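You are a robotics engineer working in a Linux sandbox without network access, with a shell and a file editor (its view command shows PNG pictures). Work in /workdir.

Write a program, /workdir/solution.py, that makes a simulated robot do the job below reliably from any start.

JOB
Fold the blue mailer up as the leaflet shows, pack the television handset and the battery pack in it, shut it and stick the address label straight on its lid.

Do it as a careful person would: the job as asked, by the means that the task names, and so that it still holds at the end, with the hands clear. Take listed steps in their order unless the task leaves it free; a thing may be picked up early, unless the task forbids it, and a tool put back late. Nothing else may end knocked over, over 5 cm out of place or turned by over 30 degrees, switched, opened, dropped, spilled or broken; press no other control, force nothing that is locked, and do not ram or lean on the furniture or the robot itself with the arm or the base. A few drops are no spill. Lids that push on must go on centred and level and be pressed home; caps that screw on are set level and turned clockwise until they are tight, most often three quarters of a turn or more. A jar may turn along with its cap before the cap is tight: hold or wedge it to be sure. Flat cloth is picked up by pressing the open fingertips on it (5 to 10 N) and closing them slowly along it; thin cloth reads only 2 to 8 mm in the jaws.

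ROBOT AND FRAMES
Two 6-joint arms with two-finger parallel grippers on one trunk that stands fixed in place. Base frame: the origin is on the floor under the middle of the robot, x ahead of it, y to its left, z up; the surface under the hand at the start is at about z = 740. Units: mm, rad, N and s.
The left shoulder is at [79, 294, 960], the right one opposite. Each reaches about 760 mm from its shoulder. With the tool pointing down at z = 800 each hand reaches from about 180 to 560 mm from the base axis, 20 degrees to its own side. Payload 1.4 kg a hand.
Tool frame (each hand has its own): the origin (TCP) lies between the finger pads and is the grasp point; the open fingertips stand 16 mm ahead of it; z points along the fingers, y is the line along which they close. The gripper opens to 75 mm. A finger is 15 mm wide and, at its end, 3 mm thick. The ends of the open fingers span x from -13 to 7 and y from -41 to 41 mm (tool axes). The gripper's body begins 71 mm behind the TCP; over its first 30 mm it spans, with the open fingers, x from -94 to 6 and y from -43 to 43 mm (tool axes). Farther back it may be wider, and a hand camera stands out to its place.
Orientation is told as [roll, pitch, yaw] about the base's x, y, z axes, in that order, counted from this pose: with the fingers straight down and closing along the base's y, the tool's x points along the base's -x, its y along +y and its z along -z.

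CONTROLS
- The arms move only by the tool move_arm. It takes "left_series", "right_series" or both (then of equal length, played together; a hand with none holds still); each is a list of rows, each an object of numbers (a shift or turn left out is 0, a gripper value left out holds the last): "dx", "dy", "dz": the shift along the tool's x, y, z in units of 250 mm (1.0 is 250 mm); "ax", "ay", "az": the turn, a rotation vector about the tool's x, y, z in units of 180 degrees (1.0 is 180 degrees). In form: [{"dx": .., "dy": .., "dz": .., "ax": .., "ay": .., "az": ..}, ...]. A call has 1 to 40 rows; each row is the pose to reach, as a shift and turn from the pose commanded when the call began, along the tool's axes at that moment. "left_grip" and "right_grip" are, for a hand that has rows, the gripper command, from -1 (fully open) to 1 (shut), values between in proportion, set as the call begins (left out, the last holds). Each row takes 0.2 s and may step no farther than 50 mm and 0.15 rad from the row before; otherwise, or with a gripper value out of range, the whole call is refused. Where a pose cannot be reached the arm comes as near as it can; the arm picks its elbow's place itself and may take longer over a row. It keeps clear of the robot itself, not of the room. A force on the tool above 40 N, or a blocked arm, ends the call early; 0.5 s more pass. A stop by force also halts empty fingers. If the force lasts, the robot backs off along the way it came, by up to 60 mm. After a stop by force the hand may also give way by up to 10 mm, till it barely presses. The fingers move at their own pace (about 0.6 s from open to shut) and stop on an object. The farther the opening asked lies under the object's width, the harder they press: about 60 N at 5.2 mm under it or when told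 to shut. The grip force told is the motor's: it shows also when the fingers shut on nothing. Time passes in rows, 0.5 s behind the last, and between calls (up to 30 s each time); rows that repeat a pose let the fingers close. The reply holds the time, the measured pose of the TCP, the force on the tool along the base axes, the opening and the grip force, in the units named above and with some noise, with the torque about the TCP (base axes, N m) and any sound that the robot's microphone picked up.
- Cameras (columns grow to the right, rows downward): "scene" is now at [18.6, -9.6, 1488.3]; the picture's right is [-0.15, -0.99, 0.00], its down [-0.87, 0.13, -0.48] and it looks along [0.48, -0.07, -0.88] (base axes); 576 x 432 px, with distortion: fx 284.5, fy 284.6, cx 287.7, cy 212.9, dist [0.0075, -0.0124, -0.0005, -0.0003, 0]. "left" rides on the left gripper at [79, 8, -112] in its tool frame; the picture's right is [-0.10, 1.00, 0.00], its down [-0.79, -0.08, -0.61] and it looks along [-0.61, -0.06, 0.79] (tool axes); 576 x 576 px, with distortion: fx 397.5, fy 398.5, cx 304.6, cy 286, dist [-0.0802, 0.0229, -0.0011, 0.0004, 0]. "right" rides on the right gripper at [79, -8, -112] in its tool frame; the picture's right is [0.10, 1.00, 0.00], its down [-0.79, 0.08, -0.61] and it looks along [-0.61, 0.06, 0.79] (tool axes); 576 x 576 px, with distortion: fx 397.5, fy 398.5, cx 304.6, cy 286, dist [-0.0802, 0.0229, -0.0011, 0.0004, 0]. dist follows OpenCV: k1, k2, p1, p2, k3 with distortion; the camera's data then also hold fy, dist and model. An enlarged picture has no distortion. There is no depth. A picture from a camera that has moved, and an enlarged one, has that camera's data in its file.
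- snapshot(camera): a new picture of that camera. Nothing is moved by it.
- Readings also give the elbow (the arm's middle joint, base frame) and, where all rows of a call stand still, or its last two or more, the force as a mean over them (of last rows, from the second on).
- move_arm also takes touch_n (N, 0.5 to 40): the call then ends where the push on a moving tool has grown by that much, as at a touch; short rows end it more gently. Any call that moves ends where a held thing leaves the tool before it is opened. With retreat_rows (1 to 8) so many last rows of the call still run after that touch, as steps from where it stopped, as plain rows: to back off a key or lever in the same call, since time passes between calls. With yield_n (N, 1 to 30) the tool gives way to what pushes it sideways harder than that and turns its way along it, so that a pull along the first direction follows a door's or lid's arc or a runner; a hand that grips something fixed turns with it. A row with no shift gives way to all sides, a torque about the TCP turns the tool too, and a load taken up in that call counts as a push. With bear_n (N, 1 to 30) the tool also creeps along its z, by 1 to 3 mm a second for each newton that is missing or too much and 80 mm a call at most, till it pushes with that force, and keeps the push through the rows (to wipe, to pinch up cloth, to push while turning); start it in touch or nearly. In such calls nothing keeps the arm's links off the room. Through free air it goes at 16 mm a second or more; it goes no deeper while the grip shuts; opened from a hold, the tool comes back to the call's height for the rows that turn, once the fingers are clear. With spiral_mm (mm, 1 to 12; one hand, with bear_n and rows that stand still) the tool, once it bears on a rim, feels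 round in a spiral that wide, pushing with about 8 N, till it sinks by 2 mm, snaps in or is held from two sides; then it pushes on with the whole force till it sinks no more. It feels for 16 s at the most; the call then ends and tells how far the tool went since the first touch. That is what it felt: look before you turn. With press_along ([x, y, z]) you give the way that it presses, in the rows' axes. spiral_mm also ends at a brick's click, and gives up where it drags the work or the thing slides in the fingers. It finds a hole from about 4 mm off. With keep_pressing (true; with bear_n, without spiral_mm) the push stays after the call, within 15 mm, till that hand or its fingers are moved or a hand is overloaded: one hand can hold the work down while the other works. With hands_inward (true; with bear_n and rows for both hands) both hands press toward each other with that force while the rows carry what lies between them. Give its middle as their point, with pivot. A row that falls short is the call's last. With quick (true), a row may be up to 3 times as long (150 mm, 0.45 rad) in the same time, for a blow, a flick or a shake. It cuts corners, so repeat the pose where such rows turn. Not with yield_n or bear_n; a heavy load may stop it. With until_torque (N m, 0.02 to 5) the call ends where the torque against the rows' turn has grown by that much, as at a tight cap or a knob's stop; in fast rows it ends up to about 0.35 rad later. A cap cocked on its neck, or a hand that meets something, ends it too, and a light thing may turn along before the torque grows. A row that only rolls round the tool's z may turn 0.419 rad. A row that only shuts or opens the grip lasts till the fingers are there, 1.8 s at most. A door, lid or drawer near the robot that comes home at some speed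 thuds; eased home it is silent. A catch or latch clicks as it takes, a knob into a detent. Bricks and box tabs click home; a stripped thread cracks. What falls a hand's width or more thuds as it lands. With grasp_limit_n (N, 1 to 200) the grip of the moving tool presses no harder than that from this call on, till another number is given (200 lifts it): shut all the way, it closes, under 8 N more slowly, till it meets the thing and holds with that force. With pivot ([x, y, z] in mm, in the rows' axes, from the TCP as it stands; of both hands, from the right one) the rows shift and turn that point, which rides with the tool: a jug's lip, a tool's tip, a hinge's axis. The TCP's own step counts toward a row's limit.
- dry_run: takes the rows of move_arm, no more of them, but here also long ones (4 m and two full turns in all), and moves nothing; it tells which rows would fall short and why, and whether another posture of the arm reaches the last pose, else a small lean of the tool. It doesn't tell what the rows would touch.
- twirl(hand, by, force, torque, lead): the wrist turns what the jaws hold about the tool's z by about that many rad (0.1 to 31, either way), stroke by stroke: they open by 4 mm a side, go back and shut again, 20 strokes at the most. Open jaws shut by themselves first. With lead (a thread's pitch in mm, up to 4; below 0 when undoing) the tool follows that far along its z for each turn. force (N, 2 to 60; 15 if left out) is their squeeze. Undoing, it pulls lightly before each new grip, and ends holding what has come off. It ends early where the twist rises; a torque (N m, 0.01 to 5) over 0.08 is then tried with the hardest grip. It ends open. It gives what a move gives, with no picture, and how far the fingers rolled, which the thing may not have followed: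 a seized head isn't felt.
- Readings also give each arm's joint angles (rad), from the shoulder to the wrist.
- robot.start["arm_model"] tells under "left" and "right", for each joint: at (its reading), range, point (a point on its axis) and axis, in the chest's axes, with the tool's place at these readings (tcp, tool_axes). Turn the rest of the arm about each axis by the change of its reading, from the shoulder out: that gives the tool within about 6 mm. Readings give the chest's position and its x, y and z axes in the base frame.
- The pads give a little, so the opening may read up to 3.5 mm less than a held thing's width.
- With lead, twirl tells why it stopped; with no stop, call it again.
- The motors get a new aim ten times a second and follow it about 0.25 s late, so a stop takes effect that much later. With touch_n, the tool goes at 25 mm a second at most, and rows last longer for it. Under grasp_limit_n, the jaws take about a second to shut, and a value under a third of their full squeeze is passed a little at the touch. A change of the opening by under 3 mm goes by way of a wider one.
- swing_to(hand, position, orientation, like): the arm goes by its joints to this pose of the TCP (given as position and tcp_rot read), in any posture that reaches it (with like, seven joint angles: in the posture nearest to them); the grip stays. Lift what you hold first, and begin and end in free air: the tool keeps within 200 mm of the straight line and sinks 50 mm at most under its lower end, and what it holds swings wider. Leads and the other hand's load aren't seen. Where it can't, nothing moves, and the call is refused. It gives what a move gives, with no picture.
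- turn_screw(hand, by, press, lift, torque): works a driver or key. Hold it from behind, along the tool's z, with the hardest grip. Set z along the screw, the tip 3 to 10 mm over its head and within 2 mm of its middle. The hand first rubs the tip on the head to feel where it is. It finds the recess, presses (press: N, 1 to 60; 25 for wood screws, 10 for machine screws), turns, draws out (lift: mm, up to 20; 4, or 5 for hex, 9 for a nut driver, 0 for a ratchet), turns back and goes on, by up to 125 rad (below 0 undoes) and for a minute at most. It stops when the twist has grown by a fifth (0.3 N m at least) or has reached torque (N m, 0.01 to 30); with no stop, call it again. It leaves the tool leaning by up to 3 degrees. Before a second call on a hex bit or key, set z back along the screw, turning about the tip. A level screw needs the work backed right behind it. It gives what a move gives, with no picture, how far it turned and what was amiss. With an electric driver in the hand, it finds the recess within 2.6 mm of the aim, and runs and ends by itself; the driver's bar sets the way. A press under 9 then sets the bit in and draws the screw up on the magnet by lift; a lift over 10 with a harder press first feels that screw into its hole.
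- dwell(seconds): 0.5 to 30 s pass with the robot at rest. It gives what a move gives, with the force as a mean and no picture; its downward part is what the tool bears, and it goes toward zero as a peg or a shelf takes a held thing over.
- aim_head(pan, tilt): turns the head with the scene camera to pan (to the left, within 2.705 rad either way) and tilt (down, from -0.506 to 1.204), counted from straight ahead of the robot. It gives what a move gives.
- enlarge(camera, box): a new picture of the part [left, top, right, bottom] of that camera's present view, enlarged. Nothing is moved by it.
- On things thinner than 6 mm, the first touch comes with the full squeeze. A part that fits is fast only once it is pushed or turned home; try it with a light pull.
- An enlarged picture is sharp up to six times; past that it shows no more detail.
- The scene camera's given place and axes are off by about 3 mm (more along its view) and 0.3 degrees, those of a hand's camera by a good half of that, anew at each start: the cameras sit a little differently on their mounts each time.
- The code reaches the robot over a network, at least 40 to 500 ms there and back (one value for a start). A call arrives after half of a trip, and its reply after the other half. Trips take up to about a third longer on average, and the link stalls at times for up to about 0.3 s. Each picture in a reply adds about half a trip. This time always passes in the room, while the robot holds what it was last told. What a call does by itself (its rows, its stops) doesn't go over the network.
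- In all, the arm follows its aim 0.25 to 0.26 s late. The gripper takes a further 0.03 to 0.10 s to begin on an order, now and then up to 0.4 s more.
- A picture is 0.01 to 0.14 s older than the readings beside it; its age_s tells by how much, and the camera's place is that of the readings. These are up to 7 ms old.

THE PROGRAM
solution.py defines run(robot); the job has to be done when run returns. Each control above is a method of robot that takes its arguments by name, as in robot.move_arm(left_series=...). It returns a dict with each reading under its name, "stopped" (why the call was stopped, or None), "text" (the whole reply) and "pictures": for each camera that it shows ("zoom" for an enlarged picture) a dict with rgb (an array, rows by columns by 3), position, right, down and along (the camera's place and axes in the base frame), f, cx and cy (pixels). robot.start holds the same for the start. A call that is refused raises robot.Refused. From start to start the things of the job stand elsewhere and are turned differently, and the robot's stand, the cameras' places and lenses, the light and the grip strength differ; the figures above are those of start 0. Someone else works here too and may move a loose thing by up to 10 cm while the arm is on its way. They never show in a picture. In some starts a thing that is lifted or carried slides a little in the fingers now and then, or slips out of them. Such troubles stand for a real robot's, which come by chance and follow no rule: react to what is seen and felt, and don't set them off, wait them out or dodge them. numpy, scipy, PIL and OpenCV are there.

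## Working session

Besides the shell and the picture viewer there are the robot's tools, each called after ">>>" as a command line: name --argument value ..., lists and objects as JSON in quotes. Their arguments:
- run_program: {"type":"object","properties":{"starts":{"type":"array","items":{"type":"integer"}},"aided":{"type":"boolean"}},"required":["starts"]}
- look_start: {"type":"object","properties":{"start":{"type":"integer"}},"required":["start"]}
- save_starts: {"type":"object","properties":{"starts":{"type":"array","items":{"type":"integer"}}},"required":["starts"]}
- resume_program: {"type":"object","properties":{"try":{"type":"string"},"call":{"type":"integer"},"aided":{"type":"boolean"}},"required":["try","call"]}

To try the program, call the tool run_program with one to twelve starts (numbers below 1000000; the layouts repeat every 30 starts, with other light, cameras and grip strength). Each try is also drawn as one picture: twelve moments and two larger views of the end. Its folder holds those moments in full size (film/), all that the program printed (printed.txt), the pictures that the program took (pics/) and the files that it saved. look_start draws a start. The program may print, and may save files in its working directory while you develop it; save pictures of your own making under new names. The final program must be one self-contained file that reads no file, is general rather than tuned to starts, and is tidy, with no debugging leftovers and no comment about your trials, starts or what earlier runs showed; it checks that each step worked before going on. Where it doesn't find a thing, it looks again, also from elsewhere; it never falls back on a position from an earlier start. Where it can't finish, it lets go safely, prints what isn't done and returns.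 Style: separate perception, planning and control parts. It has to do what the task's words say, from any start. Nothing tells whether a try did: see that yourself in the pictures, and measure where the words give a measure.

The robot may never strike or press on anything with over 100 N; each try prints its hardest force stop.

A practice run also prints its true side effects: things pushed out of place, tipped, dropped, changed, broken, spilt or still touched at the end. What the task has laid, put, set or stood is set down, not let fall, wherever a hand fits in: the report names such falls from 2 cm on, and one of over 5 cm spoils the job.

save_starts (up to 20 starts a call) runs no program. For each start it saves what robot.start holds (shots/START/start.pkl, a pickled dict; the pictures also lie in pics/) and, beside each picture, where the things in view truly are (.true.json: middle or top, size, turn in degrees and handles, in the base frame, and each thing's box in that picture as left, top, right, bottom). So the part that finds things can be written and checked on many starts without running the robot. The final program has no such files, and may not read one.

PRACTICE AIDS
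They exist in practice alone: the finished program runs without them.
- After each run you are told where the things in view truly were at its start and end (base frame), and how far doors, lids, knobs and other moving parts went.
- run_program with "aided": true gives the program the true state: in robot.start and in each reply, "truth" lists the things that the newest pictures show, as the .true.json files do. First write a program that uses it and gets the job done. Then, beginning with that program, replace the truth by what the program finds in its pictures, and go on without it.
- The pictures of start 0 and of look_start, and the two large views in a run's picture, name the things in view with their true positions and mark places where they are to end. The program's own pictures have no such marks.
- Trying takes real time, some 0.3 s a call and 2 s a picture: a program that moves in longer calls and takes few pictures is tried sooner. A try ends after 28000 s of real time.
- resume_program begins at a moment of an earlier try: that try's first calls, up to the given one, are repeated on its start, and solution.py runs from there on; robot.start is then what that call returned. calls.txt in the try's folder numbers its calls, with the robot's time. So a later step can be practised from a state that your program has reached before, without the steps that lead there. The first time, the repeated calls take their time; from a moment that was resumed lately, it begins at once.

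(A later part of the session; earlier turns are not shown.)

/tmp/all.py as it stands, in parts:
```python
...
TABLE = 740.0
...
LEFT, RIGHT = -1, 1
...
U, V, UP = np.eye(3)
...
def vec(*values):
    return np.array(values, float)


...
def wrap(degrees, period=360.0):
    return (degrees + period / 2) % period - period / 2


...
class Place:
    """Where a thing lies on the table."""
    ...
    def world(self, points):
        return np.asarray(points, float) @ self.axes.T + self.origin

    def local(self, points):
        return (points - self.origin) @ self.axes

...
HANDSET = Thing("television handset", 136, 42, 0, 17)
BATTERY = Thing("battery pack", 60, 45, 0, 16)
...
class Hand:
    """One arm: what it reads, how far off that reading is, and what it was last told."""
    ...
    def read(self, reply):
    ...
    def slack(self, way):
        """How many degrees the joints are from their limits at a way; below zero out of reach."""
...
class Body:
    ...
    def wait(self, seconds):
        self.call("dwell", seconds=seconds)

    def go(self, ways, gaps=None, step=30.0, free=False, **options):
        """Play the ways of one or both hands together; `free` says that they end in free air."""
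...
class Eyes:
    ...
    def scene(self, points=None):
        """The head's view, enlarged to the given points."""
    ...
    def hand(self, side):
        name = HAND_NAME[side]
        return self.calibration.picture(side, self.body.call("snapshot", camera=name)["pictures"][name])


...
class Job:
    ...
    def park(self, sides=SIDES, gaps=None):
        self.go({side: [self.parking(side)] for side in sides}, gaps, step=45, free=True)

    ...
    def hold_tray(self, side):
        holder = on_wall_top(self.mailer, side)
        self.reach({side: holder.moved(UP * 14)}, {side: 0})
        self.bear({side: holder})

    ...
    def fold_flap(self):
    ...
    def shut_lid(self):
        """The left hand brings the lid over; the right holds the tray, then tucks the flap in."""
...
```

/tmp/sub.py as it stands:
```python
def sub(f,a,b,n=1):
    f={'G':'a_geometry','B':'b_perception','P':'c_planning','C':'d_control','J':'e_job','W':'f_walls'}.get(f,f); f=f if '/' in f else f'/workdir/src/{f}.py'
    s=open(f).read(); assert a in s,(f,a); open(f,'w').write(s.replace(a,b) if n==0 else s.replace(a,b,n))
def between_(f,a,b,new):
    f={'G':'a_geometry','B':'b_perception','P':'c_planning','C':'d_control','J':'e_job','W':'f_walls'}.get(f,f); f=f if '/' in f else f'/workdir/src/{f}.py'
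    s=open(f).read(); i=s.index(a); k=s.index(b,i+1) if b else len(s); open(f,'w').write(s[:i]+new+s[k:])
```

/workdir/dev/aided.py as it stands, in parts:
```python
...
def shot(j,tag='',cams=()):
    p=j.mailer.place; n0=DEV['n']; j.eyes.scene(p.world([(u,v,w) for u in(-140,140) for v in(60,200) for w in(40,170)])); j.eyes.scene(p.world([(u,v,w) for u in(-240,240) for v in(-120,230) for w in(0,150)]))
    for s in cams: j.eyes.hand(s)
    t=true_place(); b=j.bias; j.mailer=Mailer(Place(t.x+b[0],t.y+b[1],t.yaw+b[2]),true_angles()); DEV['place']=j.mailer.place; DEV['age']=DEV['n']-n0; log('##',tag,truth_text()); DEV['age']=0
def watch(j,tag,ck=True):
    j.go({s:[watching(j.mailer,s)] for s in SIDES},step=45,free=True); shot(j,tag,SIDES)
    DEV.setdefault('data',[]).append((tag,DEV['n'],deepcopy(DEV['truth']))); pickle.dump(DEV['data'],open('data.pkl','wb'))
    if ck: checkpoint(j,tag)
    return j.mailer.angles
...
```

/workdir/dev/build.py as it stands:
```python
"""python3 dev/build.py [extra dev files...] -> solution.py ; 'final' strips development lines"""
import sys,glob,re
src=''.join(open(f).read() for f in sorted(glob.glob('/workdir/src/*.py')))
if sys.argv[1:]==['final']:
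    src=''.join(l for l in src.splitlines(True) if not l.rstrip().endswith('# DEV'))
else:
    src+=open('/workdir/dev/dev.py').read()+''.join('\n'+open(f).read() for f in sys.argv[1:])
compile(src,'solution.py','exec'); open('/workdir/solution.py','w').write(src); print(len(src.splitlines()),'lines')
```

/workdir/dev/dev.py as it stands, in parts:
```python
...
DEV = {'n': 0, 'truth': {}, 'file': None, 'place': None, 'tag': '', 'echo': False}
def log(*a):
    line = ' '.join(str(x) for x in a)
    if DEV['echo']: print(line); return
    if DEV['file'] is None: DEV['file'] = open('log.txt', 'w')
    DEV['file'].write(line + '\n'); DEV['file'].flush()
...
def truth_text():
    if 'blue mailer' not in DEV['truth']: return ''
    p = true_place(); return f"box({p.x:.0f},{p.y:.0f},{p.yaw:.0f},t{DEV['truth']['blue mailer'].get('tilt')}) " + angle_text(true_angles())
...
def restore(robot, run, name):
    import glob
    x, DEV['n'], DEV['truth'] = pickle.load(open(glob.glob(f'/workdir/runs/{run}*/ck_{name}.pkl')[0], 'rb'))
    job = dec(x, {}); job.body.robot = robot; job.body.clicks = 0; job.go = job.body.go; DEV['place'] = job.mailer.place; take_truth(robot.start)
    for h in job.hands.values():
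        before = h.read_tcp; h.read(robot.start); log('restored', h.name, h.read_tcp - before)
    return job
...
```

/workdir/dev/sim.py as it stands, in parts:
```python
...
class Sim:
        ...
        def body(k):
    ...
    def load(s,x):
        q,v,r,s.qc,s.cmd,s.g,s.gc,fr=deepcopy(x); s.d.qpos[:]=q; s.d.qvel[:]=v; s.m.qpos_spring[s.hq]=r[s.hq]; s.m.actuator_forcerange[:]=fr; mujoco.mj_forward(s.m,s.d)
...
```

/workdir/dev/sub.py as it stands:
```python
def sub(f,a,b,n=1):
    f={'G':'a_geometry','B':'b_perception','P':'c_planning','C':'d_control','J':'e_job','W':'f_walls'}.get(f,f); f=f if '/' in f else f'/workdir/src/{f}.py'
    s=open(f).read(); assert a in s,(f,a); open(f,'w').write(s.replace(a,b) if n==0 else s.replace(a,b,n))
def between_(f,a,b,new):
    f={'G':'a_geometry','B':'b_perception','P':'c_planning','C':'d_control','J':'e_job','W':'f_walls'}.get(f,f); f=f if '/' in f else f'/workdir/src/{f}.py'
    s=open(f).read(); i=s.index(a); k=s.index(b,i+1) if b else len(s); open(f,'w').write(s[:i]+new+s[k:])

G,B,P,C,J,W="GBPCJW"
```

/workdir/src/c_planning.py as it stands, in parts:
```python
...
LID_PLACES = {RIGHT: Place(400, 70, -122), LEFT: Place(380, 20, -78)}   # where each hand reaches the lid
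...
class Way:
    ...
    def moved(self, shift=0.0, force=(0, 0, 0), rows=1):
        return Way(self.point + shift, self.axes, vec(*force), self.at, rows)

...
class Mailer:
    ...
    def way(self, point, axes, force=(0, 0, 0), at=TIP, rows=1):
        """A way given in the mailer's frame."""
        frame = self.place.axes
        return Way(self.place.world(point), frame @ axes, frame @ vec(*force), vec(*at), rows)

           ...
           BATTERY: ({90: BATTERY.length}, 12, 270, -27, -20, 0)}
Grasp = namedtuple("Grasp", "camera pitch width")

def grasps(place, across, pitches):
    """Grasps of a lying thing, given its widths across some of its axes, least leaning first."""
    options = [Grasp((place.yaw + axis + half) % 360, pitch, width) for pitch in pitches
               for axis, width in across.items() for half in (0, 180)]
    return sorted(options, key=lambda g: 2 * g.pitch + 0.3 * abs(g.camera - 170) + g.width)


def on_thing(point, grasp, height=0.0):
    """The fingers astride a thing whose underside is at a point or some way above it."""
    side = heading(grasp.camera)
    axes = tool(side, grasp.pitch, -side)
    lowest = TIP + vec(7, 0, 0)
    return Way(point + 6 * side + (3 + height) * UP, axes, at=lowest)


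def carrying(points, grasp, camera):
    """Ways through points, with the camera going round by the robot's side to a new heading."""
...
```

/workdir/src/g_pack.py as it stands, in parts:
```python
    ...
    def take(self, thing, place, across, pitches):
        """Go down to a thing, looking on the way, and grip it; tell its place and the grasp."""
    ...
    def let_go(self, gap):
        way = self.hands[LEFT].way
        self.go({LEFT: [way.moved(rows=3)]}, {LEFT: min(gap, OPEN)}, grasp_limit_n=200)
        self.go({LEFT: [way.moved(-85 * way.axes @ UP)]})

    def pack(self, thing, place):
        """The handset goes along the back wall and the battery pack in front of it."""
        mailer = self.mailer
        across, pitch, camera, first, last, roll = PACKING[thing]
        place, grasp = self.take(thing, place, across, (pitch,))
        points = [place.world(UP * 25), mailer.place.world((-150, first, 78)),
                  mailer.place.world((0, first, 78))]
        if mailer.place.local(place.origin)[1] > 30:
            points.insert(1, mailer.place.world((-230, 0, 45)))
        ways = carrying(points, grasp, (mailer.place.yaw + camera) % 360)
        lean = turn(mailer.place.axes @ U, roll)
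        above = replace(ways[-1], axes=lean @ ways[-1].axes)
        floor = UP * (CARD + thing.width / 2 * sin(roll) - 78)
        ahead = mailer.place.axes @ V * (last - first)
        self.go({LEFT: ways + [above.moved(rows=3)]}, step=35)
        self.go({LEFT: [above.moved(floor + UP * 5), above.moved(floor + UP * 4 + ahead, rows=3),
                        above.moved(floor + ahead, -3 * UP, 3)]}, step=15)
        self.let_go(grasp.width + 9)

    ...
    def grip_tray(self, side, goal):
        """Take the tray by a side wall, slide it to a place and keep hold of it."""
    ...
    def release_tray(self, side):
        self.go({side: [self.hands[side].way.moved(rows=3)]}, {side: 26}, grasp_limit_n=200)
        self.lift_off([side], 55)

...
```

```bash
cd /workdir; ls runs | tail -15; ls runs/073_start19 runs/073_start19/pics; cat dev/sim.py | head -120
```

```text
059_start19
060_start19
061_start19
062_start19
063_start19
064_start19
065_start19
066_start19
067_start19
068_start19
069_start19
070_start19
071_start19
072_start19
073_start19
runs/073_start19:
calls.txt
ck_walls.pkl
data.pkl
film
film.png
log.txt
pics
printed.txt
solution.py

runs/073_start19/pics:
344_zoom.json
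344_zoom.png
345_zoom.json
345_zoom.png
346_right.json
346_right.png
347_left.json
347_left.png
351_zoom.json
351_zoom.png
352_zoom.json
352_zoom.png
353_scene.json
353_scene.png
"""My own rough physics model (from measurements) with the robot's call interface."""
import mujoco, pickle, time
from copy import deepcopy
from scipy.spatial import ConvexHull
def nm(k): return k if isinstance(k,str) else k[0].replace(' ','_')+('R' if k[1]>0 else 'L')
TRUTHNAME={'front':'front wall','back':'back wall','lid':'lid','flap':'tuck flap'}
for s_,w_ in((1,'right'),(-1,'left')):
    for k_,t_ in(('front ear','front ear'),('back ear','back ear'),('wing','lid wing'),('outer','outer wall'),('top','wall top'),('inner','inner wall')): TRUTHNAME[k_,s_]=w_+' '+t_
def S(a,k=1e-3): return ' '.join(f'{x*k:.6g}' for x in np.ravel(a))
def QU(R): return S(np.roll(Rotation.from_matrix(R).as_quat(),1),1)
def finger_pieces(s):
    L=[(16,-6,8,3),(0,-19.5,8,6),(-15,-32,8,8),(-36,-50,9,15),(-58,-90,10,22)]
    return [np.array([(x,s*y,z) for z,a,b,t in L[i:i+2] for x in(a,b) for y in(0,t)],float) for i in range(4)]
def cyl(c0,c1,r,n=12):
    c0,c1=np.array(c0,float),np.array(c1,float); z=unit(c1-c0); x=unit(np.cross(z,[.3,.5,.81])); y=np.cross(z,x)
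    return np.array([c+r*(x*cos(a)+y*sin(a)) for c in(c0,c1) for a in np.arange(n)*360/n])
def box(lo,hi): return np.array([(x,y,z) for x in(lo[0],hi[0]) for y in(lo[1],hi[1]) for z in(lo[2],hi[2])],float)
def hand_pieces(side):
    return {'body':box((-94,-43,-90),(6,43,-60)),'motor':cyl((-44,0,-88),(-44,0,-170),35),'stick':cyl((0,0,-105),(85,-8*side,-125),7,6),
            'cam':(box((-21,-21,-25),(21,21,2))@turn(V,-37.6).T+(79,-8*side,-112))}
class Refused(Exception): pass
class Sim:
    Refused=Refused
    def __init__(s,place,items=(),feeder=None,mu=(0.52,0.5,0.4),seed=0,kk=1.0,neg=140):
        st=pickle.load(open('/workdir/shots/7/start.pkl','rb')); s.model=st['arm_model']; s.shapes=[]; meshes=[]
        def geom(name,body,P,col,cls,mass=None):
            meshes.append(f'<mesh name="{name}" vertex="{S(P)}" inertia="convex"/>'); s.shapes.append((name,body,P,col))
            return f'<geom name="{name}" type="mesh" mesh="{name}" class="{cls}" '+(f'mass="{mass}"' if mass else '')+'/>'
        s.arms={h:Arm(s.model[h],vec(0,0,960)) for h in('left','right')}; X=''; act=''; excl=''
        for side in SIDES:
            h=HAND_NAME[side]; A=s.arms[h]; close=''
            for j in range(6):
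                X+=f'<body name="{h}{j}" gravcomp="1"><joint name="{h}{j}" pos="{S(A.points[j])}" axis="{S(A.axes[j],1)}" ref="{A.home[j]}" range="{A.low[j]} {A.high[j]}" armature="{.032 if j<3 else .002}" damping="{5 if j<3 else 1.2}" frictionloss="{[.35,1.05,.95,.07,.07,.07][j]}" solimpfriction=".99 .999 .001" solreffriction=".004 1"/>'
                X+=f'<inertial pos="{S((A.points[j]+A.points[min(j+1,5)])/2)}" mass="{[.3,1.4,1,.45,.4,.3][j]}" diaginertia=".001 .001 .001"/>'; close+='</body>'
                act+=f'<position joint="{h}{j}" kp="{80 if j<3 else 10}"/>'
                if j in(1,2): X+=geom(f'{h}_link{j}',f'{h}{j}',cyl(A.points[j],A.points[j+1],34),(225,225,225),h)
                if j==3:
                    X+=geom(f'{h}_wrist',f'{h}{j}',cyl(A.points[3]-A.axes[3]*35,A.points[3]+A.axes[3]*35,34),(70,70,70),h)
                    X+=geom(f'{h}_wrist2',f'{h}{j}',cyl(A.tcp+A.tool@(-44,0,-166)+A.axes[4]*-30,A.tcp+A.tool@(-44,0,-166)+A.axes[4]*100,31),(70,70,70),h)
            X+=f'<body name="{h}tool" pos="{S(A.tcp)}" quat="{QU(A.tool)}" gravcomp="1">'
            for n,P in hand_pieces(side).items(): X+=geom(f'{h}_{n}',h+'tool',P,(90,90,90),h,.08)
            for f in(1,-1):
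                X+=f'<body name="{h}f{f}" gravcomp="1"><joint name="{h}f{f}" type="slide" axis="0 {f} 0" range="0 .0375" solreflimit=".004 1" solimplimit=".99 .999 .001" armature=".3" damping="60"/>'
                for i,P in enumerate(finger_pieces(f)): X+=geom(f'{h}_f{"+" if f>0 else "-"}{i}',f'{h}f{f}',P,(140,120,110),h,.01)
                X+='</body>'; act+=f'<position joint="{h}f{f}" kp="23000" forcerange="-60 60"/>'
            X+='</body>'+close
        def slab(out,panel,name):
            P=out.copy()
            lines=[PANELS[k] for k in PANELS if PANELS[k].parent==name]+([panel] if panel.parent else [])
            for L in lines:
                n=np.cross(L.axis,UP); d=(P-L.hinge)@n; sg=np.sign(d.mean())
                P+=np.where(np.abs(d)<.5,sg*1.15,0)[:,None]*n
            return np.vstack([P+UP*1.1,P-UP*1.1])
        def body(k):
            p=PANELS[k]; n=nm(k); o=''
            area=abs(np.cross(p.outline,np.roll(p.outline,-1,0))[:,2].sum())/2; m=area*.5e-6
            if p.parent is None:
                o+=f'<body name="base" pos="{S(place.origin)}" quat="{QU(place.axes)}"><freejoint name="box"/>'
                parts=[((-89.5,-52.9),(89.5,52.9))]+[((min(a*93,a*97.2),-52.9),(max(a*93,a*97.2),52.9)) for a in(1,-1)]
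                for i,(lo,hi) in enumerate(parts): o+=geom(f'base{i}','base',box((*lo,0),(*hi,2.2)),(60,110,190),'card',m if i==0 else 1e-4)
            else:
                d=(p.outline-p.hinge)@np.cross(p.axis,UP); on=p.outline[np.abs(d)<.5]@p.axis; K=kk*.25*(on.max()-on.min())/108
                o+=f'<body name="{n}"><joint name="{n}" pos="{S(p.hinge)}" axis="{S(p.axis,1)}" range="{np.radians(-neg)} {np.radians(140)}" stiffness="{K}" damping="{K*.03}" frictionloss="{K*.025}" armature="2e-5" solreflimit=".004 1" solimplimit=".97 .99 .001"/>'
                o+=geom(n,n,slab(p.outline,p,k),(60,110,190),'card',m)
                if k[0]=='inner':
                    for a in(1,-1): o+=geom(f'{n}tab{a}',n,np.array([(k[1]*u,a*v,w) for u,v in((224,17),(227.3,19.5),(227.3,36.5),(224,39)) for w in(0,2.2)]),(220,220,240),'card',1e-5)
            return o+''.join(body(c) for c in PANELS if PANELS[c].parent==k)+'</body>'
        X+=body('base'); s.items=items
        for name,size,pl,mass,col in items:
            n=name.split()[0]; X+=f'<body name="{n}" pos="{S(pl.origin+UP*size[2]/2)}" quat="{QU(pl.axes)}"><freejoint/>'+geom(n,n,box(-np.array(size)/2,np.array(size)/2),col,'item',mass)+'</body>'
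        X+=geom('plate','world',box((-100,-450,800),(150,450,848)),(50,50,55),'plate')
        if feeder: X+=geom('feeder','world',feeder.world(box((-60,-60,0),(60,60,75))),(40,40,50),'item')
        s.shapes.append(('table','world',box((150,-550,730),(800,550,740)),(130,150,135)))
        xml=f'''<mujoco><compiler angle="radian" autolimits="true"/><option timestep=".002" integrator="implicitfast" cone="elliptic" impratio="10"><flag multiccd="enable"/></option>
<default><geom solref=".004 1" solimp=".97 .995 .001" condim="3"/>
<default class="left"><geom contype="1" conaffinity="14" friction="{mu[0]}" priority="2"/></default><default class="right"><geom contype="2" conaffinity="13" friction="{mu[0]}" priority="2"/></default>
<default class="card"><geom contype="4" conaffinity="7" friction="{mu[2]}"/></default><default class="item"><geom contype="4" conaffinity="7" friction=".6" priority="1"/></default><default class="plate"><geom contype="8" conaffinity="0"/></default></default>
<asset>{''.join(meshes)}</asset><worldbody><geom name="table" type="plane" pos="0 0 .74" size="2 2 1" contype="4" conaffinity="7" friction="{mu[1]}" priority="1"/>{X}</worldbody>
<equality>{''.join(f'<joint joint1="{h}f1" joint2="{h}f-1" solref=".004 1" solimp=".99 .999 .001"/>' for h in s.arms)}</equality>
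<contact><exclude body1="leftf1" body2="leftf-1"/>{''.join(f'<exclude body1="{nm(("outer",a))}" body2="{nm(("inner",a))}"/>' for a in SIDES)}</contact><actuator>{act}</actuator></mujoco>'''
        s.m=mujoco.MjModel.from_xml_string(xml); s.d=mujoco.MjData(s.m); m=s.m
        s.jq={h:np.array([m.joint(f'{h}{j}').qposadr[0] for j in range(6)]) for h in s.arms}; s.ja={'right':np.arange(6),'left':np.arange(8,14)}
        s.keys=[k for k in PANELS if k!='base']; s.hq=np.array([m.joint(nm(k)).qposadr[0] for k in s.keys])
        s.hj=np.array([m.joint(nm(k)).id for k in s.keys]); s.hl=kk*np.array([crease_length(k)*{'top':.77,'inner':.8}.get(k[0],1) for k in s.keys])
        s.qc={h:A.home.copy() for h,A in s.arms.items()}; s.cmd={h:A.pose(A.home) for h,A in s.arms.items()}; s.g={h:.0375 for h in s.arms}; s.gc=dict(s.g)
        for h in s.arms:
            for f in(1,-1): s.d.qpos[m.joint(f'{h}f{f}').qposadr[0]]=.0375
        s.frames=[]; s.seen={}; s.n=0; s.rec=False; s.verbose=True; s.run(0.1,None); s.start=dict(s.reply(),arm_model=s.model)
    def save(s): return deepcopy((s.d.qpos.copy(),s.d.qvel.copy(),s.m.qpos_spring.copy(),s.qc,s.cmd,s.g,s.gc,s.m.actuator_forcerange.copy()))
    def load(s,x):
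        q,v,r,s.qc,s.cmd,s.g,s.gc,fr=deepcopy(x); s.d.qpos[:]=q; s.d.qvel[:]=v; s.m.qpos_spring[s.hq]=r[s.hq]; s.m.actuator_forcerange[:]=fr; mujoco.mj_forward(s.m,s.d)
    def set_angles(s,A):
        for k,a in A.items(): i=s.hq[s.keys.index(k)]; s.d.qpos[i]=s.m.qpos_spring[i]=np.radians(a)
    def run(s,T,path):
        m,d=s.m,s.d; f=np.zeros(6)
        for i in range(int(round(T/.02))):
            for h in s.arms:
                if path and h in path:
                    Q=path[h]; t=np.clip((i*.02-.15)/.2,0,len(Q)-1); k=min(int(t),len(Q)-2); s.qc[h]=Q[k]+(Q[k+1]-Q[k])*(t-k)
                d.ctrl[s.ja[h]]=s.qc[h]; s.gc[h]+=np.clip(s.g[h]-s.gc[h],-.0013,.0013); d.ctrl[s.ja[h][-1]+1:s.ja[h][-1]+3]=s.gc[h]
            mujoco.mj_step(m,d,10)
            q=d.qpos[s.hq]; r=m.qpos_spring[s.hq]; y=np.radians(15)
            sg=np.sign(q); aq=np.abs(q); ar=r*sg; on=(aq>y)&(aq-ar>y)
            ar=np.where(on,np.maximum(ar,.55*(aq-y)),ar); ar=np.where(on&(.68*(aq-y)>ar),ar+(.68*(aq-y)-ar)*.02/5,ar); m.qpos_spring[s.hq]=np.where(on,ar*sg,r)
            ar=np.abs(m.qpos_spring[s.hq]); far=y+ar/.55; m.jnt_stiffness[s.hj]=s.hl*1.08/1000/(far-ar)
            if i%3==0:
                for c in range(d.ncon):
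                    a,b=m.geom(d.contact.geom1[c]).name,m.geom(d.contact.geom2[c]).name
                    if b.startswith(('left','right')) and not a.startswith(('left','right')): a,b=b,a
                    if a.startswith(('left','right')):
                        mujoco.mj_contactForce(m,d,c,f); s.seen[a,b]=max(s.seen.get((a,b),0),np.linalg.norm(f[:3]))
            if s.rec and i%10==0: s.frames.append((d.time,s.n,d.qpos.copy()))
    def place(s):
        b=s.d.body('base'); R=b.xmat.reshape(3,3); return Place(*(b.xpos[:2]*1000),np.degrees(np.arctan2(R[1,0],R[0,0]))),np.degrees(np.arccos(min(1,R[2,2])))
    def angles(s): return dict(zip(s.keys,np.degrees(s.d.qpos[s.hq])))
    def reply(s):
        pl,tilt=s.place(); r={'t':round(s.d.time,1),'stopped':None,'text':'','pictures':{},'chest position':[0,0,960.]}
        r['truth']=[{'name':'blue mailer','centre':[pl.x,pl.y,741],'yaw':pl.yaw,'tilt':round(tilt)}]+[{'name':'blue mailer '+TRUTHNAME[k],'now':a} for k,a in s.angles().items()]
        for name,*_ in s.items:
            b=s.d.body(name.split()[0]); R=b.xmat.reshape(3,3); r['truth'].append({'name':name,'centre':(b.xpos*1000).round(1).tolist(),'yaw':np.degrees(np.arctan2(R[1,0],R[0,0])),'tilt':round(np.degrees(np.arccos(min(1,R[2,2]))))})
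```

View /workdir/runs/073_start19/pics/352_zoom.png

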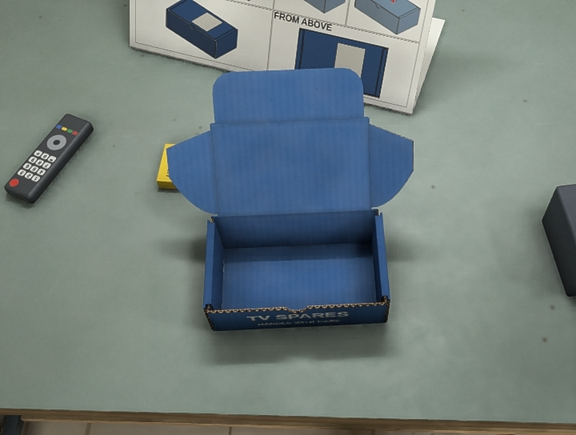

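View /workdir/runs/073_start19/pics/346_right.png

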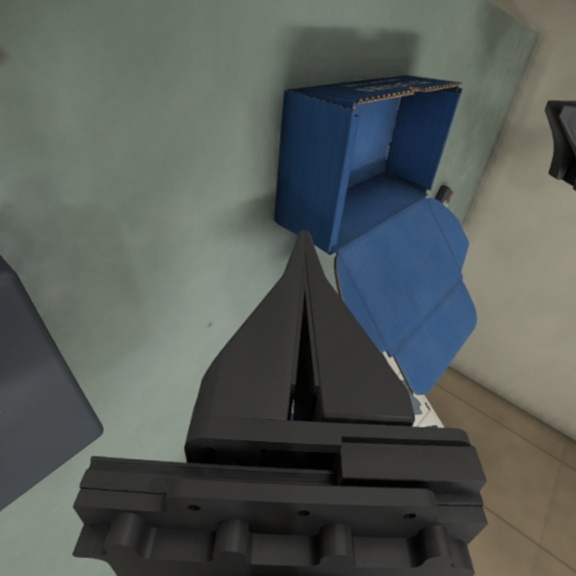

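```bash
cd /workdir; cat /tmp/lay.py; cat > /tmp/t13.py <<'E'
exec(open('/workdir/dev/h.py').read())
st=pickle.load(open('/workdir/shots/7/start.pkl','rb')); h=Hand(LEFT,st)
import json
for n in range(20):
    T={t['name']:t for t in json.load(open(glob.glob(f'/workdir/shots/{n}/pics/*scene.true.json')[0]))['things']}
    m=T['blue mailer']; o=f"{n} box {m['centre'][0]:.0f},{m['centre'][1]:.0f},{m['yaw']:.0f}"
    for name,across in(('television handset',{0:42}),('battery pack',{0:45,90:60})):
        if name not in T: o+=' | none'; continue
        t=T[name]; p=Place(t['centre'][0],t['centre'][1],t['yaw'])
        g=next((g for g in grasps(p,across,(0,14,28,42)) if h.slack(on_thing(p.origin,g))>6),None)
        o+=f" | {p.x:.0f},{p.y:.0f},{p.yaw:.0f} d{np.hypot(p.x-79,p.y-294):.0f} "+(f"cam{g.camera:.0f} p{g.pitch} w{g.width}" if g else 'NONE')
    print(o)
E
python3 /tmp/t13.py
```

```text
import json,glob,numpy as np
exec(open('/workdir/dev/h.py').read())
for n in range(20):
    T={}
    for f in glob.glob(f'shots/{n}/pics/*.true.json'):
        for t in json.load(open(f))['things']: T[t['name']]=t
    o=f'{n:2d} '
    for k in('blue mailer','television handset','battery pack','address label'):
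        t=T.get(k); o+=(f"({t['centre'][0]:4.0f},{t['centre'][1]:4.0f},{t['yaw']:4.0f}) " if t else '   -            ')
    t=T.get('address label')
    if t:
        L=Place(t['centre'][0],t['centre'][1],t['yaw']-90); F=feeder_of(L); c=F.world(corners(FEEDER)); i=c[:,1].argmax(); o+=f' feeder corner {c[i,:2].round()}'
    print(o, [k for k in T if not k.startswith('blue') and k not in('television handset','battery pack','address label')])
0 box 384,-11,-67 | 396,305,27 d317 cam207 p0 w42 | 649,237,107 d573 cam197 p28 w60
1 box 341,-84,-100 | 296,227,150 d227 cam150 p0 w42 | 430,250,-5 d354 cam175 p0 w45
2 box 455,-18,-78 | 390,417,-121 d334 cam239 p0 w42 | 581,280,14 d502 cam104 p0 w60
3 box 293,-43,-99 | 328,278,74 d250 cam254 p0 w42 | 427,212,-49 d358 cam131 p0 w45
4 box 416,-128,134 | 252,123,-55 d243 cam125 p0 w42 | 431,110,4 d397 cam184 p0 w45
5 box 468,-110,-124 | 547,149,46 d490 cam226 p0 w42 | 434,173,87 d375 cam177 p0 w60
6 box 367,11,-106 | 347,368,106 d278 cam106 p0 w42 | 528,411,-6 d464 cam174 p0 w45
7 box 387,-64,-100 | 358,300,136 d279 cam136 p0 w42 | 279,124,176 d262 cam176 p0 w45
8 box 360,8,-119 | 320,468,167 d297 cam167 p0 w42 | 576,234,-147 d501 cam213 p14 w45
9 box 277,-177,-111 | 372,304,-107 d293 cam253 p0 w42 | 513,99,63 d476 cam243 p0 w45
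10 box 383,-67,-113 | 292,161,113 d251 cam113 p0 w42 | 402,254,79 d325 cam169 p0 w60
11 box 263,-158,-75 | 308,177,-165 d257 cam195 p0 w42 | 457,99,-8 d425 cam172 p0 w45
12 box 344,1,-120 | 392,389,-19 d327 cam161 p0 w42 | 561,272,100 d483 cam100 p0 w45
13 box 435,5,-38 | 407,414,82 d349 cam82 p0 w42 | 373,268,160 d295 cam160 p0 w45
14 box 372,-99,-68 | 350,249,-118 d275 cam242 p0 w42 | 458,133,-131 d412 cam229 p0 w45
15 box 424,-19,-68 | 454,353,38 d380 cam218 p0 w42 | 337,358,-22 d266 cam158 p0 w45
16 box 440,-68,-9 | 487,359,-2 d413 cam178 p0 w42 | 279,207,-132 d218 cam228 p0 w45
17 box 448,-77,113 | 393,498,137 d374 cam137 p0 w42 | 385,361,-93 d313 cam177 p0 w60
18 box 432,-78,38 | 426,359,-77 d353 cam103 p0 w42 | 645,282,160 d566 cam160 p28 w45
19 box 344,-33,-100 | 586,404,-23 d519 cam157 p14 w42 | 577,236,178 d501 cam178 p14 w45
```

```bash
cd /workdir; python3 - <<'E'
exec(open('/workdir/dev/sub.py').read())
K='/workdir/src/g_pack.py'
sub(K,'''    def pack(self, thing, place):''','''    def stow(self, thing, place, spot):
        """Lay a thing aside, within easy reach and out of the mailer's way."""
        place, grasp = self.take(thing, place, WIDTHS[thing], (0, 14, 28, 42))
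        ways = carrying([place.world(UP * 42), vec(*spot, TABLE + 42)], grasp, 180)
        down = ways[-1].moved(-UP * 42)
        self.go({LEFT: ways + [down.moved(UP * 6), down.moved(force=-3 * UP, rows=3)]}, step=35)
        self.let_go(grasp.width + 14)

    def pack(self, thing, place):''',1)
sub(C,'''Grasp = namedtuple''','''WIDTHS = {HANDSET: {0: HANDSET.width}, BATTERY: {0: BATTERY.width, 90: BATTERY.length}}
Grasp = namedtuple''',1)
E
cat > dev/r9.py <<'E'
def things(j):
    for n in('television handset','battery pack'):
        t=DEV['truth'][n]; log('   ',n,j.mailer.place.local(vec(*t['centre'])).round(),round(wrap(t['yaw']-j.mailer.place.yaw)),t.get('tilt'),'age',DEV['n']-t['n'])
@guarded
def run(robot):
    DEV['quiet']=('scene','hand','park','checkpoint','bear','watch','calibrate','reach','lift_off'); DEV['plan']=1
    j=restore(robot,'073','walls')
    j.grip_tray(RIGHT,Place(370,-10,-90)); j.release_tray(RIGHT); j.park(); shot(j)
    for th,spot in((BATTERY,(470,380)),(HANDSET,(330,375))): j.stow(th,j.locate(th),spot)
    j.park(); j.eyes.scene(); things(j)
    j.grip_tray(RIGHT,Place(400,70,-90)); j.release_tray(RIGHT); watch(j,'stowed')
    for th in(HANDSET,BATTERY):
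        j.park([LEFT]); j.pack(th,j.locate(th)); j.park([LEFT]); shot(j); things(j)
    watch(j,'packed')
E
python3 dev/build.py dev/aided.py dev/r9.py
```

```text
1854 linesTraceback (most recent call last):
  File "<stdin>", line 12, in <module>
  File "<string>", line 3, in sub
AssertionError: ('/workdir/src/d_control.py', 'Grasp = namedtuple')
```

>>> resume_program --try "073_start19" --call 292 --aided true

```text
start 19: the program ran to its end; ended at 690 s after 10 calls; force stops 0; side effects: none; picture: runs/074_start19/film.png
truly, at the start (base frame, mm): blue mailer middle [344.0, -33.0, 741.0], turned -100.0 degrees; television handset middle [586.0, 404.0, 749.0], turned -23.0 degrees; blue mailer inside top [348.0, -34.0, 743.0], turned -100.0 degrees; battery pack middle [577.0, 236.0, 748.0], turned 178.0 degrees; address label middle [426.0, -299.0, 815.0], turned -80.0 degrees; blue mailer right outer wall middle [321.0, -160.0, 741.0], turned to -0.0 degrees (shut 90.0, open 0.0); blue mailer right front ear middle [241.0, -135.0, 741.0], turned to -0.0 degrees (shut 90.0, open 0.0); blue mailer right wall top middle [315.0, -193.0, 741.0], turned to 0.0 degrees (shut 90.0, open 0.0); blue mailer front wall middle [261.0, -18.0, 741.0], turned to -0.0 degrees (shut 90.0, open 0.0); blue mailer right back ear middle [405.0, -165.0, 741.0], turned to 0.0 degrees (shut 90.0, open 0.0); blue mailer right inner wall middle [310.0, -226.0, 741.0], turned to 0.0 degrees (shut 90.0, open 0.0); blue mailer back wall middle [427.0, -48.0, 741.0], turned to -0.0 degrees (shut 90.0, open 0.0); blue mailer left front ear middle [283.0, 98.0, 741.0], turned to -0.0 degrees (shut 90.0, open 0.0); blue mailer left inner wall middle [379.0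, 160.0, 741.0], turned to 0.0 degrees (shut 90.0, open 0.0); blue mailer left wall top middle [373.0, 127.0, 741.0], turned to 0.0 degrees (shut 90.0, open 0.0); blue mailer left outer wall middle [367.0, 94.0, 741.0], turned to -0.0 degrees (shut 90.0, open 0.0)
truly, at the end (base frame, mm): blue mailer middle [371.0, -11.0, 741.0], turned -90.0 degrees; television handset middle [586.0, 404.0, 749.0], turned -23.0 degrees; blue mailer inside top [375.0, -11.0, 743.0], turned -90.0 degrees; battery pack middle [577.0, 236.0, 748.0], turned 178.0 degrees; address label middle [426.0, -299.0, 815.0], turned -80.0 degrees; label feeder middle [465.0, -292.0, 777.0], turned -80.0 degrees; blue mailer right wall top middle [371.0, -107.0, 803.0], turned to 83.3 degrees (shut 90.0, open 0.0); blue mailer right front ear middle [338.0, -106.0, 773.0], turned to 89.4 degrees (shut 90.0, open 0.0); blue mailer left wall top middle [371.0, 84.0, 803.0], turned to 80.2 degrees (shut 90.0, open 0.0); blue mailer right lid wing middle [462.0, -119.0, 846.0], turned to 24.6 degrees (shut 90.0, open 0.0); blue mailer right outer wall middle [371.0, -110.0, 772.0], turned to 89.5 degrees (shut 90.0, open 0.0); blue mailer right inner wall middle [371.0, -103.0, 773.0], turned to 95.9 degrees (shut 90.0, open 0.0); blue mailer left front ear middle [338.0, 84.0, 773.0], turned to 89.4 degrees (shut 90.0, open 0.0); blue mailer left outer wall middle [371.0, 87.0, 772.0], turned to 89.6 degrees (shut 90.0, open 0.0); blue mailer left lid wing middle [469.0, 98.0, 839.0], turned to -1.1 degrees (shut 90.0, open 0.0); blue mailer right back ear middle [404.0, -106.0, 773.0], turned to 89.4 degrees (shut 90.0, open 0.0)
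truly, parts that move: blue mailer right outer wall turns from 90 (shut) to 0 (open) degrees: -0 at the start, -0 to 89.9 on the way, 89.5 at the end; blue mailer right front ear turns from 90 (shut) to 0 (open) degrees: -0 at the start, -0 to 89.5 on the way, 89.4 at the end; blue mailer right wall top turns from 90 (shut) to 0 (open) degrees: 0 at the start, 0 to 84 on the way, 83.3 at the end; blue mailer front wall turns from 90 (shut) to 0 (open) degrees: -0 at the start, -0 to 84.4 on the way, 84.3 at the end; blue mailer right back ear turns from 90 (shut) to 0 (open) degrees: 0 at the start, 0 to 89.5 on the way, 89.4 at the end; blue mailer right inner wall turns from 90 (shut) to 0 (open) degrees: 0 at the start, 0 to 96.5 on the way, 95.9 at the end; blue mailer back wall turns from 90 (shut) to 0 (open) degrees: -0 at the start, -0 to 84.1 on the way, 84.1 at the end; blue mailer left front ear turns from 90 (shut) to 0 (open) degrees: -0 at the start, -0 to 92.4 on the way, 89.4 at the end
EXC NameError("name 'WIDTHS' is not defined")
```

```bash
cd /workdir; cat dev/sub.py; grep -c "def stow" src/g_pack.py; python3 - <<'E'
exec(open('/workdir/dev/sub.py').read())
sub(P,'''Grasp = namedtuple''','''WIDTHS = {HANDSET: {0: HANDSET.width}, BATTERY: {0: BATTERY.width, 90: BATTERY.length}}
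Grasp = namedtuple''',1)
E
grep -n "WIDTHS" src/*.py; python3 dev/build.py dev/aided.py dev/r9.py; cut -c1-200 runs/074*/log.txt | head -20
```

```text
def sub(f,a,b,n=1):
    f={'G':'a_geometry','B':'b_perception','P':'c_planning','C':'d_control','J':'e_job','W':'f_walls'}.get(f,f); f=f if '/' in f else f'/workdir/src/{f}.py'
    s=open(f).read(); assert a in s,(f,a); open(f,'w').write(s.replace(a,b) if n==0 else s.replace(a,b,n))
def between_(f,a,b,new):
    f={'G':'a_geometry','B':'b_perception','P':'c_planning','C':'d_control','J':'e_job','W':'f_walls'}.get(f,f); f=f if '/' in f else f'/workdir/src/{f}.py'
    s=open(f).read(); i=s.index(a); k=s.index(b,i+1) if b else len(s); open(f,'w').write(s[:i]+new+s[k:])

G,B,P,C,J,W="GBPCJW"
1
src/c_planning.py:231:WIDTHS = {HANDSET: {0: HANDSET.width}, BATTERY: {0: BATTERY.width, 90: BATTERY.length}}
src/g_pack.py:39:        place, grasp = self.take(thing, place, WIDTHS[thing], (0, 14, 28, 42))
1855 lines
restored right [ 1.  -0.3  1.4]
restored left [ 0.   0.4 -1.4]
[294] grip_tray<run t=676 |r[94 -9 39] P[0.1 0.1 0.1] g44 plan[95 -8 40][0 0 0] |l[-232  -41  128] P[0.3 0.1 0. ] g22 plan[-230  -41  130][0 0 0] box(414,72,-85,t0) F=84 B=84 L=-39 Rfe=89 Rbe=89 Rw=25
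[295] grip_tray<run t=680 |r[94 -9 38] P[ 0.2 -0.1  0.7] g9 plan[95 -8 40][0 0 0] box(413,70,-85,t0) Rfe=90 Rbe=90 Ri=96
[296] grip_tray<run t=682 |r[172 -67  38] P[ 0.2 -0.4 -0.2] g9 plan[171 -65  40][ 0  0 -2] box(371,-11,-90,t0)
[297] release_tray<run t=684 |r[ 98 -11  37] P[ 0.2 -0.6  2.5] g26 plan[95 -8 40][0 0 0] Rfe=89 Rbe=89 Rt=83
##  box(371,-11,-90,t0) F=84? B=84? L=-39? Rfe=89 Rbe=89 Rw=25 Ro=90 Rt=83 Ri=96 Lfe=89 Lbe=89? Lo=90 Lt=80 Li=99?
Traceback (most recent call last):
  File "solution.py", line 1758, in run
    try: f(robot)
         ~^^^^^^^
  File "solution.py", line 1849, in run
    for th,spot in((BATTERY,(470,380)),(HANDSET,(330,375))): j.stow(th,j.locate(th),spot)
                                                             ~~~~~~^^^^^^^^^^^^^^^^^^^^^^
  File "solution.py", line 1607, in stow
    place, grasp = self.take(thing, place, WIDTHS[thing], (0, 14, 28, 42))
                                           ^^^^^^
NameError: name 'WIDTHS' is not defined

real time 26
```

>>> resume_program --try "073_start19" --call 292 --aided true

```text
start 19: the program ran to its end; ended at 807 s after 79 calls; force stops 0; side effects: none; picture: runs/075_start19/film.png
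truly, at the start (base frame, mm): blue mailer middle [344.0, -33.0, 741.0], turned -100.0 degrees; television handset middle [586.0, 404.0, 749.0], turned -23.0 degrees; blue mailer inside top [348.0, -34.0, 743.0], turned -100.0 degrees; battery pack middle [577.0, 236.0, 748.0], turned 178.0 degrees; address label middle [426.0, -299.0, 815.0], turned -80.0 degrees; blue mailer right outer wall middle [321.0, -160.0, 741.0], turned to -0.0 degrees (shut 90.0, open 0.0); blue mailer right front ear middle [241.0, -135.0, 741.0], turned to -0.0 degrees (shut 90.0, open 0.0); blue mailer right wall top middle [315.0, -193.0, 741.0], turned to 0.0 degrees (shut 90.0, open 0.0); blue mailer front wall middle [261.0, -18.0, 741.0], turned to -0.0 degrees (shut 90.0, open 0.0); blue mailer right back ear middle [405.0, -165.0, 741.0], turned to 0.0 degrees (shut 90.0, open 0.0); blue mailer right inner wall middle [310.0, -226.0, 741.0], turned to 0.0 degrees (shut 90.0, open 0.0); blue mailer back wall middle [427.0, -48.0, 741.0], turned to -0.0 degrees (shut 90.0, open 0.0); blue mailer left front ear middle [283.0, 98.0, 741.0], turned to -0.0 degrees (shut 90.0, open 0.0); blue mailer left inner wall middle [379.0, 160.0, 741.0], turned to 0.0 degrees (shut 90.0, open 0.0); blue mailer left wall top middle [373.0, 127.0, 741.0], turned to 0.0 degrees (shut 90.0, open 0.0); blue mailer left outer wall middle [367.0, 94.0, 741.0], turned to -0.0 degrees (shut 90.0, open 0.0)
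truly, at the end (base frame, mm): blue mailer middle [406.0, 65.0, 741.0], turned -90.0 degrees; television handset middle [426.0, 61.0, 752.0], turned -90.0 degrees; blue mailer inside top [410.0, 65.0, 743.0], turned -90.0 degrees; battery pack middle [381.0, 67.0, 751.0], turned -90.0 degrees; address label middle [426.0, -299.0, 815.0], turned -80.0 degrees; blue mailer left wall top middle [406.0, 160.0, 803.0], turned to 80.2 degrees (shut 90.0, open 0.0); blue mailer right wall top middle [406.0, -30.0, 803.0], turned to 83.1 degrees (shut 90.0, open 0.0); blue mailer left front ear middle [373.0, 160.0, 773.0], turned to 89.4 degrees (shut 90.0, open 0.0); label feeder middle [465.0, -292.0, 777.0], turned -80.0 degrees; blue mailer left outer wall middle [406.0, 163.0, 772.0], turned to 89.6 degrees (shut 90.0, open 0.0); blue mailer right front ear middle [373.0, -30.0, 773.0], turned to 89.4 degrees (shut 90.0, open 0.0); blue mailer right outer wall middle [406.0, -34.0, 772.0], turned to 89.5 degrees (shut 90.0, open 0.0); blue mailer left inner wall middle [406.0, 156.0, 774.0], turned to 99.0 degrees (shut 90.0, open 0.0); blue mailer right lid wing middle [497.0, -43.0, 846.0], turned to 24.6 degrees (shut 90.0, open 0.0); blue mailer right inner wall middle [406.0, -27.0, 773.0], turned to 96.2 degrees (shut 90.0, open 0.0); blue mailer left lid wing middle [504.0, 174.0, 839.0], turned to -1.1 degrees (shut 90.0, open 0.0)
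truly, parts that move: blue mailer right outer wall turns from 90 (shut) to 0 (open) degrees: -0 at the start, -0 to 90.3 on the way, 89.5 at the end; blue mailer right front ear turns from 90 (shut) to 0 (open) degrees: -0 at the start, -0 to 89.8 on the way, 89.4 at the end; blue mailer right wall top turns from 90 (shut) to 0 (open) degrees: 0 at the start, 0 to 84.3 on the way, 83.1 at the end; blue mailer front wall turns from 90 (shut) to 0 (open) degrees: -0 at the start, -0 to 84.3 on the way, 84.3 at the end; blue mailer right back ear turns from 90 (shut) to 0 (open) degrees: 0 at the start, 0 to 89.5 on the way, 89.4 at the end; blue mailer right inner wall turns from 90 (shut) to 0 (open) degrees: 0 at the start, 0 to 96.6 on the way, 96.2 at the end; blue mailer back wall turns from 90 (shut) to 0 (open) degrees: -0 at the start, -0 to 84.1 on the way, 84.1 at the end; blue mailer left front ear turns from 90 (shut) to 0 (open) degrees: -0 at the start, -0 to 89.4 on the way, 89.4 at the end
ck stowed 335
ck packed 371
```

```bash
cd /workdir; cut -c1-220 runs/075*/log.txt | tail -n +8
```

```text
[303] take<stow t=693 |l[-252  179  118] P[-0.1  0.7 -0.9] g75 plan[-255  178  117][0 0 0]
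[305] take<stow t=695 |l[-246  210   42] P[-0.  -0.1  0.4] g75 plan[-246  208   44][0 0 0]
[307] take<stow t=697 |l[-245  206    4] P[-0.1 -0.6  1.1] g75 plan[-246  208    5][0 0 0]
[308] take<stow t=700 |l[-246  204   -2] P[-0.1 -0.6  2.5] g44 plan[-246  208    5][0 0 0]
[309] stow<run t=704 |l[-390   93   -2] P[ 0.2 -0.3  0.4] g44 plan[-391  106    5][ 0  0 -3]
[310] let_go<stow t=705 |l[-389   93   -2] P[-0.2 -0.1  3.2] g59 plan[-391  106    5][0 0 0]
[311] let_go<stow t=707 |l[-390   81   85] P[-0.  -0.6  2. ] g59 plan[-391   85   87][0 0 0]
[313] take<stow t=709 |l[-407  185  116] P[ 0.3 -0.5  0.8] g75 plan[-407  188  117][0 0 0]
[315] take<stow t=711 |l[-413  218   44] P[ 0.2 -0.8  0.8] g75 plan[-413  218   44][0 0 0]
[317] take<stow t=713 |l[-412  216    4] P[-0.2  0.   0.2] g75 plan[-413  218    5][0 0 0]
[318] take<stow t=717 |l[-412  214    1] P[-0.2 -0.   1.2] g42 plan[-413  218    5][0 0 0]
[319] stow<run t=721 |l[-386  -37    2] P[-0.2  0.2 -1.6] g42 plan[-387  -35    5][ 0  0 -3]
[320] let_go<stow t=722 |l[-386  -38    0] P[-0.1  0.2  3.2] g56 plan[-387  -35    5][0 0 0]
[321] let_go<stow t=724 |l[-390  -53   90] P[-0.   0.7 -3.1] g56 plan[-387  -55   87][0 0 0]
    television handset [-384.  -29.    9.] 90 0 age 0
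    battery pack [-388.  102.    8.] -90 0 age 0
[325] grip_tray<run t=731 |r[ 93 -10  38] P[ 0.3 -0.1  0.5] g44 plan[95 -8 40][0 0 0]
[326] grip_tray<run t=734 |r[ 94 -12  35] P[ 0.4 -0.7  2.1] g9 plan[95 -8 40][0 0 0] box(371,-12,-90,t0) Rfe=90 Ri=97
[327] grip_tray<run t=737 |r[15 23 36] P[ 0.  -0.5 -0.6] g9 plan[13 24 40][ 0  0 -2] box(406,65,-90,t0)
[328] release_tray<run t=738 |r[94 -8 36] P[-0.2 -0.   0.8] g26 plan[95 -8 40][0 0 0] Rfe=89 Rt=83 Ri=96
## stowed box(406,65,-90,t0) F=84? B=84? L=-39? Rfe=89 Rbe=89 Rw=25 Ro=90 Rt=83 Ri=96 Lfe=89 Lbe=89? Lo=90 Lt=80 Li=99
=== checkpoint stowed at call 335
[338] take<pack t=751 |l[-295  -95  115] P[0.4 0.3 0.5] g75 plan[-293  -95  115][0 0 0]
[340] take<pack t=753 |l[-309  -64   44] P[ 0.1 -0.  -2. ] g75 plan[-307  -67   42][0 0 0]
[342] take<pack t=755 |l[-307  -72    0] P[0.2 0.4 2.3] g75 plan[-307  -67    3][0 0 0]
[343] take<pack t=758 |l[-307  -71    0] P[0.2 0.4 2.2] g41 plan[-307  -67    3][0 0 0]
[344] pack<run t=763 |l[ 3  3 76] P[-0.6  0.2  0.4] g41 plan[ 1  8 81][0 0 0]
[345] pack<run t=766 |l[ 3 20  6] P[-0.5  0.8 -3.6] g41 plan[ 1 25  8][ 0  0 -3]
[346] let_go<pack t=768 |l[ 5 25  6] P[-0.6 -0.   0.3] g52 plan[ 1 25  8][0 0 0]
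[347] let_go<pack t=770 |l[ 5 11 90] P[-0.5  0.5 -0.4] g51 plan[ 1 13 92][0 0 0]
##  box(406,65,-90,t0) F=84 B=84 L=-39 Rfe=89 Rbe=89 Rw=25 Ro=90 Rt=83 Ri=96 Lfe=89 Lbe=89? Lo=90? Lt=80 Li=99?
    television handset [ 3. 23. 12.] 0 0 age 0
    battery pack [-312.   66.    8.] -90 0 age 0
[353] take<pack t=780 |r[225 -40 128] P[-0.3 -0.2 -0.2] g26 plan[224 -44 130][0 0 0] |l[-304   34  114] P[ 0.2 -0.4  1.2] g75 plan[-304   32  116][0 0 0]
[355] take<pack t=782 |l[-312   62   42] P[ 0.1 -0.1  0.7] g75 plan[-311   63   43][0 0 0]
[357] take<pack t=784 |l[-312   60    3] P[0.1 0.1 0.7] g75 plan[-311   63    4][0 0 0]
[358] take<pack t=786 |l[-311   60    1] P[0.1 0.  1.5] g59 plan[-311   63    4][0 0 0]
[359] pack<run t=791 |l[  0 -27  82] P[0.  0.2 0.2] g59 plan[  0 -26  82][0 0 0]
[360] pack<run t=795 |l[ -2 -20   6] P[ 0.4  0.3 -3.4] g59 plan[  0 -19   7][ 0  0 -3]
[361] let_go<pack t=796 |l[ -2 -20   4] P[0.2 0.1 0.6] g69 plan[  0 -19   7][0 0 0]
[362] let_go<pack t=798 |l[  0 -35  90] P[ 0.1  0.  -0.5] g69 plan[  0 -37  90][0 0 0]
##  box(406,65,-90,t0) F=84 B=84 L=-39 Rfe=89 Rbe=89 Rw=25 Ro=90 Rt=83 Ri=96 Lfe=89? Lbe=89? Lo=90? Lt=80 Li=99?
    television handset [ 3. 24. 12.] 0 0 age 0
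    battery pack [ -3. -21.  11.] 0 0 age 0
## packed box(406,65,-90,t0) F=84? B=84? L=-39? Rfe=89 Rbe=89? Rw=25 Ro=90 Rt=83 Ri=96 Lfe=89 Lbe=89? Lo=90 Lt=80 Li=99
=== checkpoint packed at call 371
real time 182
```

```bash
cd /workdir; cat > dev/r10.py <<'E'
@guarded
def run(robot):
    DEV['quiet']=('scene','hand','park','checkpoint','bear','watch','calibrate','reach','lift_off'); DEV['plan']=1
    j=restore(robot,'075','packed')
    j.grip_tray(LEFT,LID_PLACES[RIGHT]); j.fold_flap(); shot(j,'flap'); j.release_tray(LEFT); j.park(); shot(j)
    j.grip_tray(RIGHT,LID_PLACES[LEFT]); j.release_tray(RIGHT); watch(j,'flap')
    def hook(tag):
        p=j.mailer.place; j.eyes.scene(p.world([(u,v,w) for u in(-140,140) for v in(-90,120) for w in(0,150)])); j.eyes.hand(RIGHT); log('##',tag,truth_text())
    DEV['hook']=hook
    j.hold_tray(RIGHT); j.shut_lid(); j.body.wait(3); hook('after'); watch(j,'end',False)
E
python3 dev/build.py dev/aided.py dev/r10.py
```

```text
1851 lines
```

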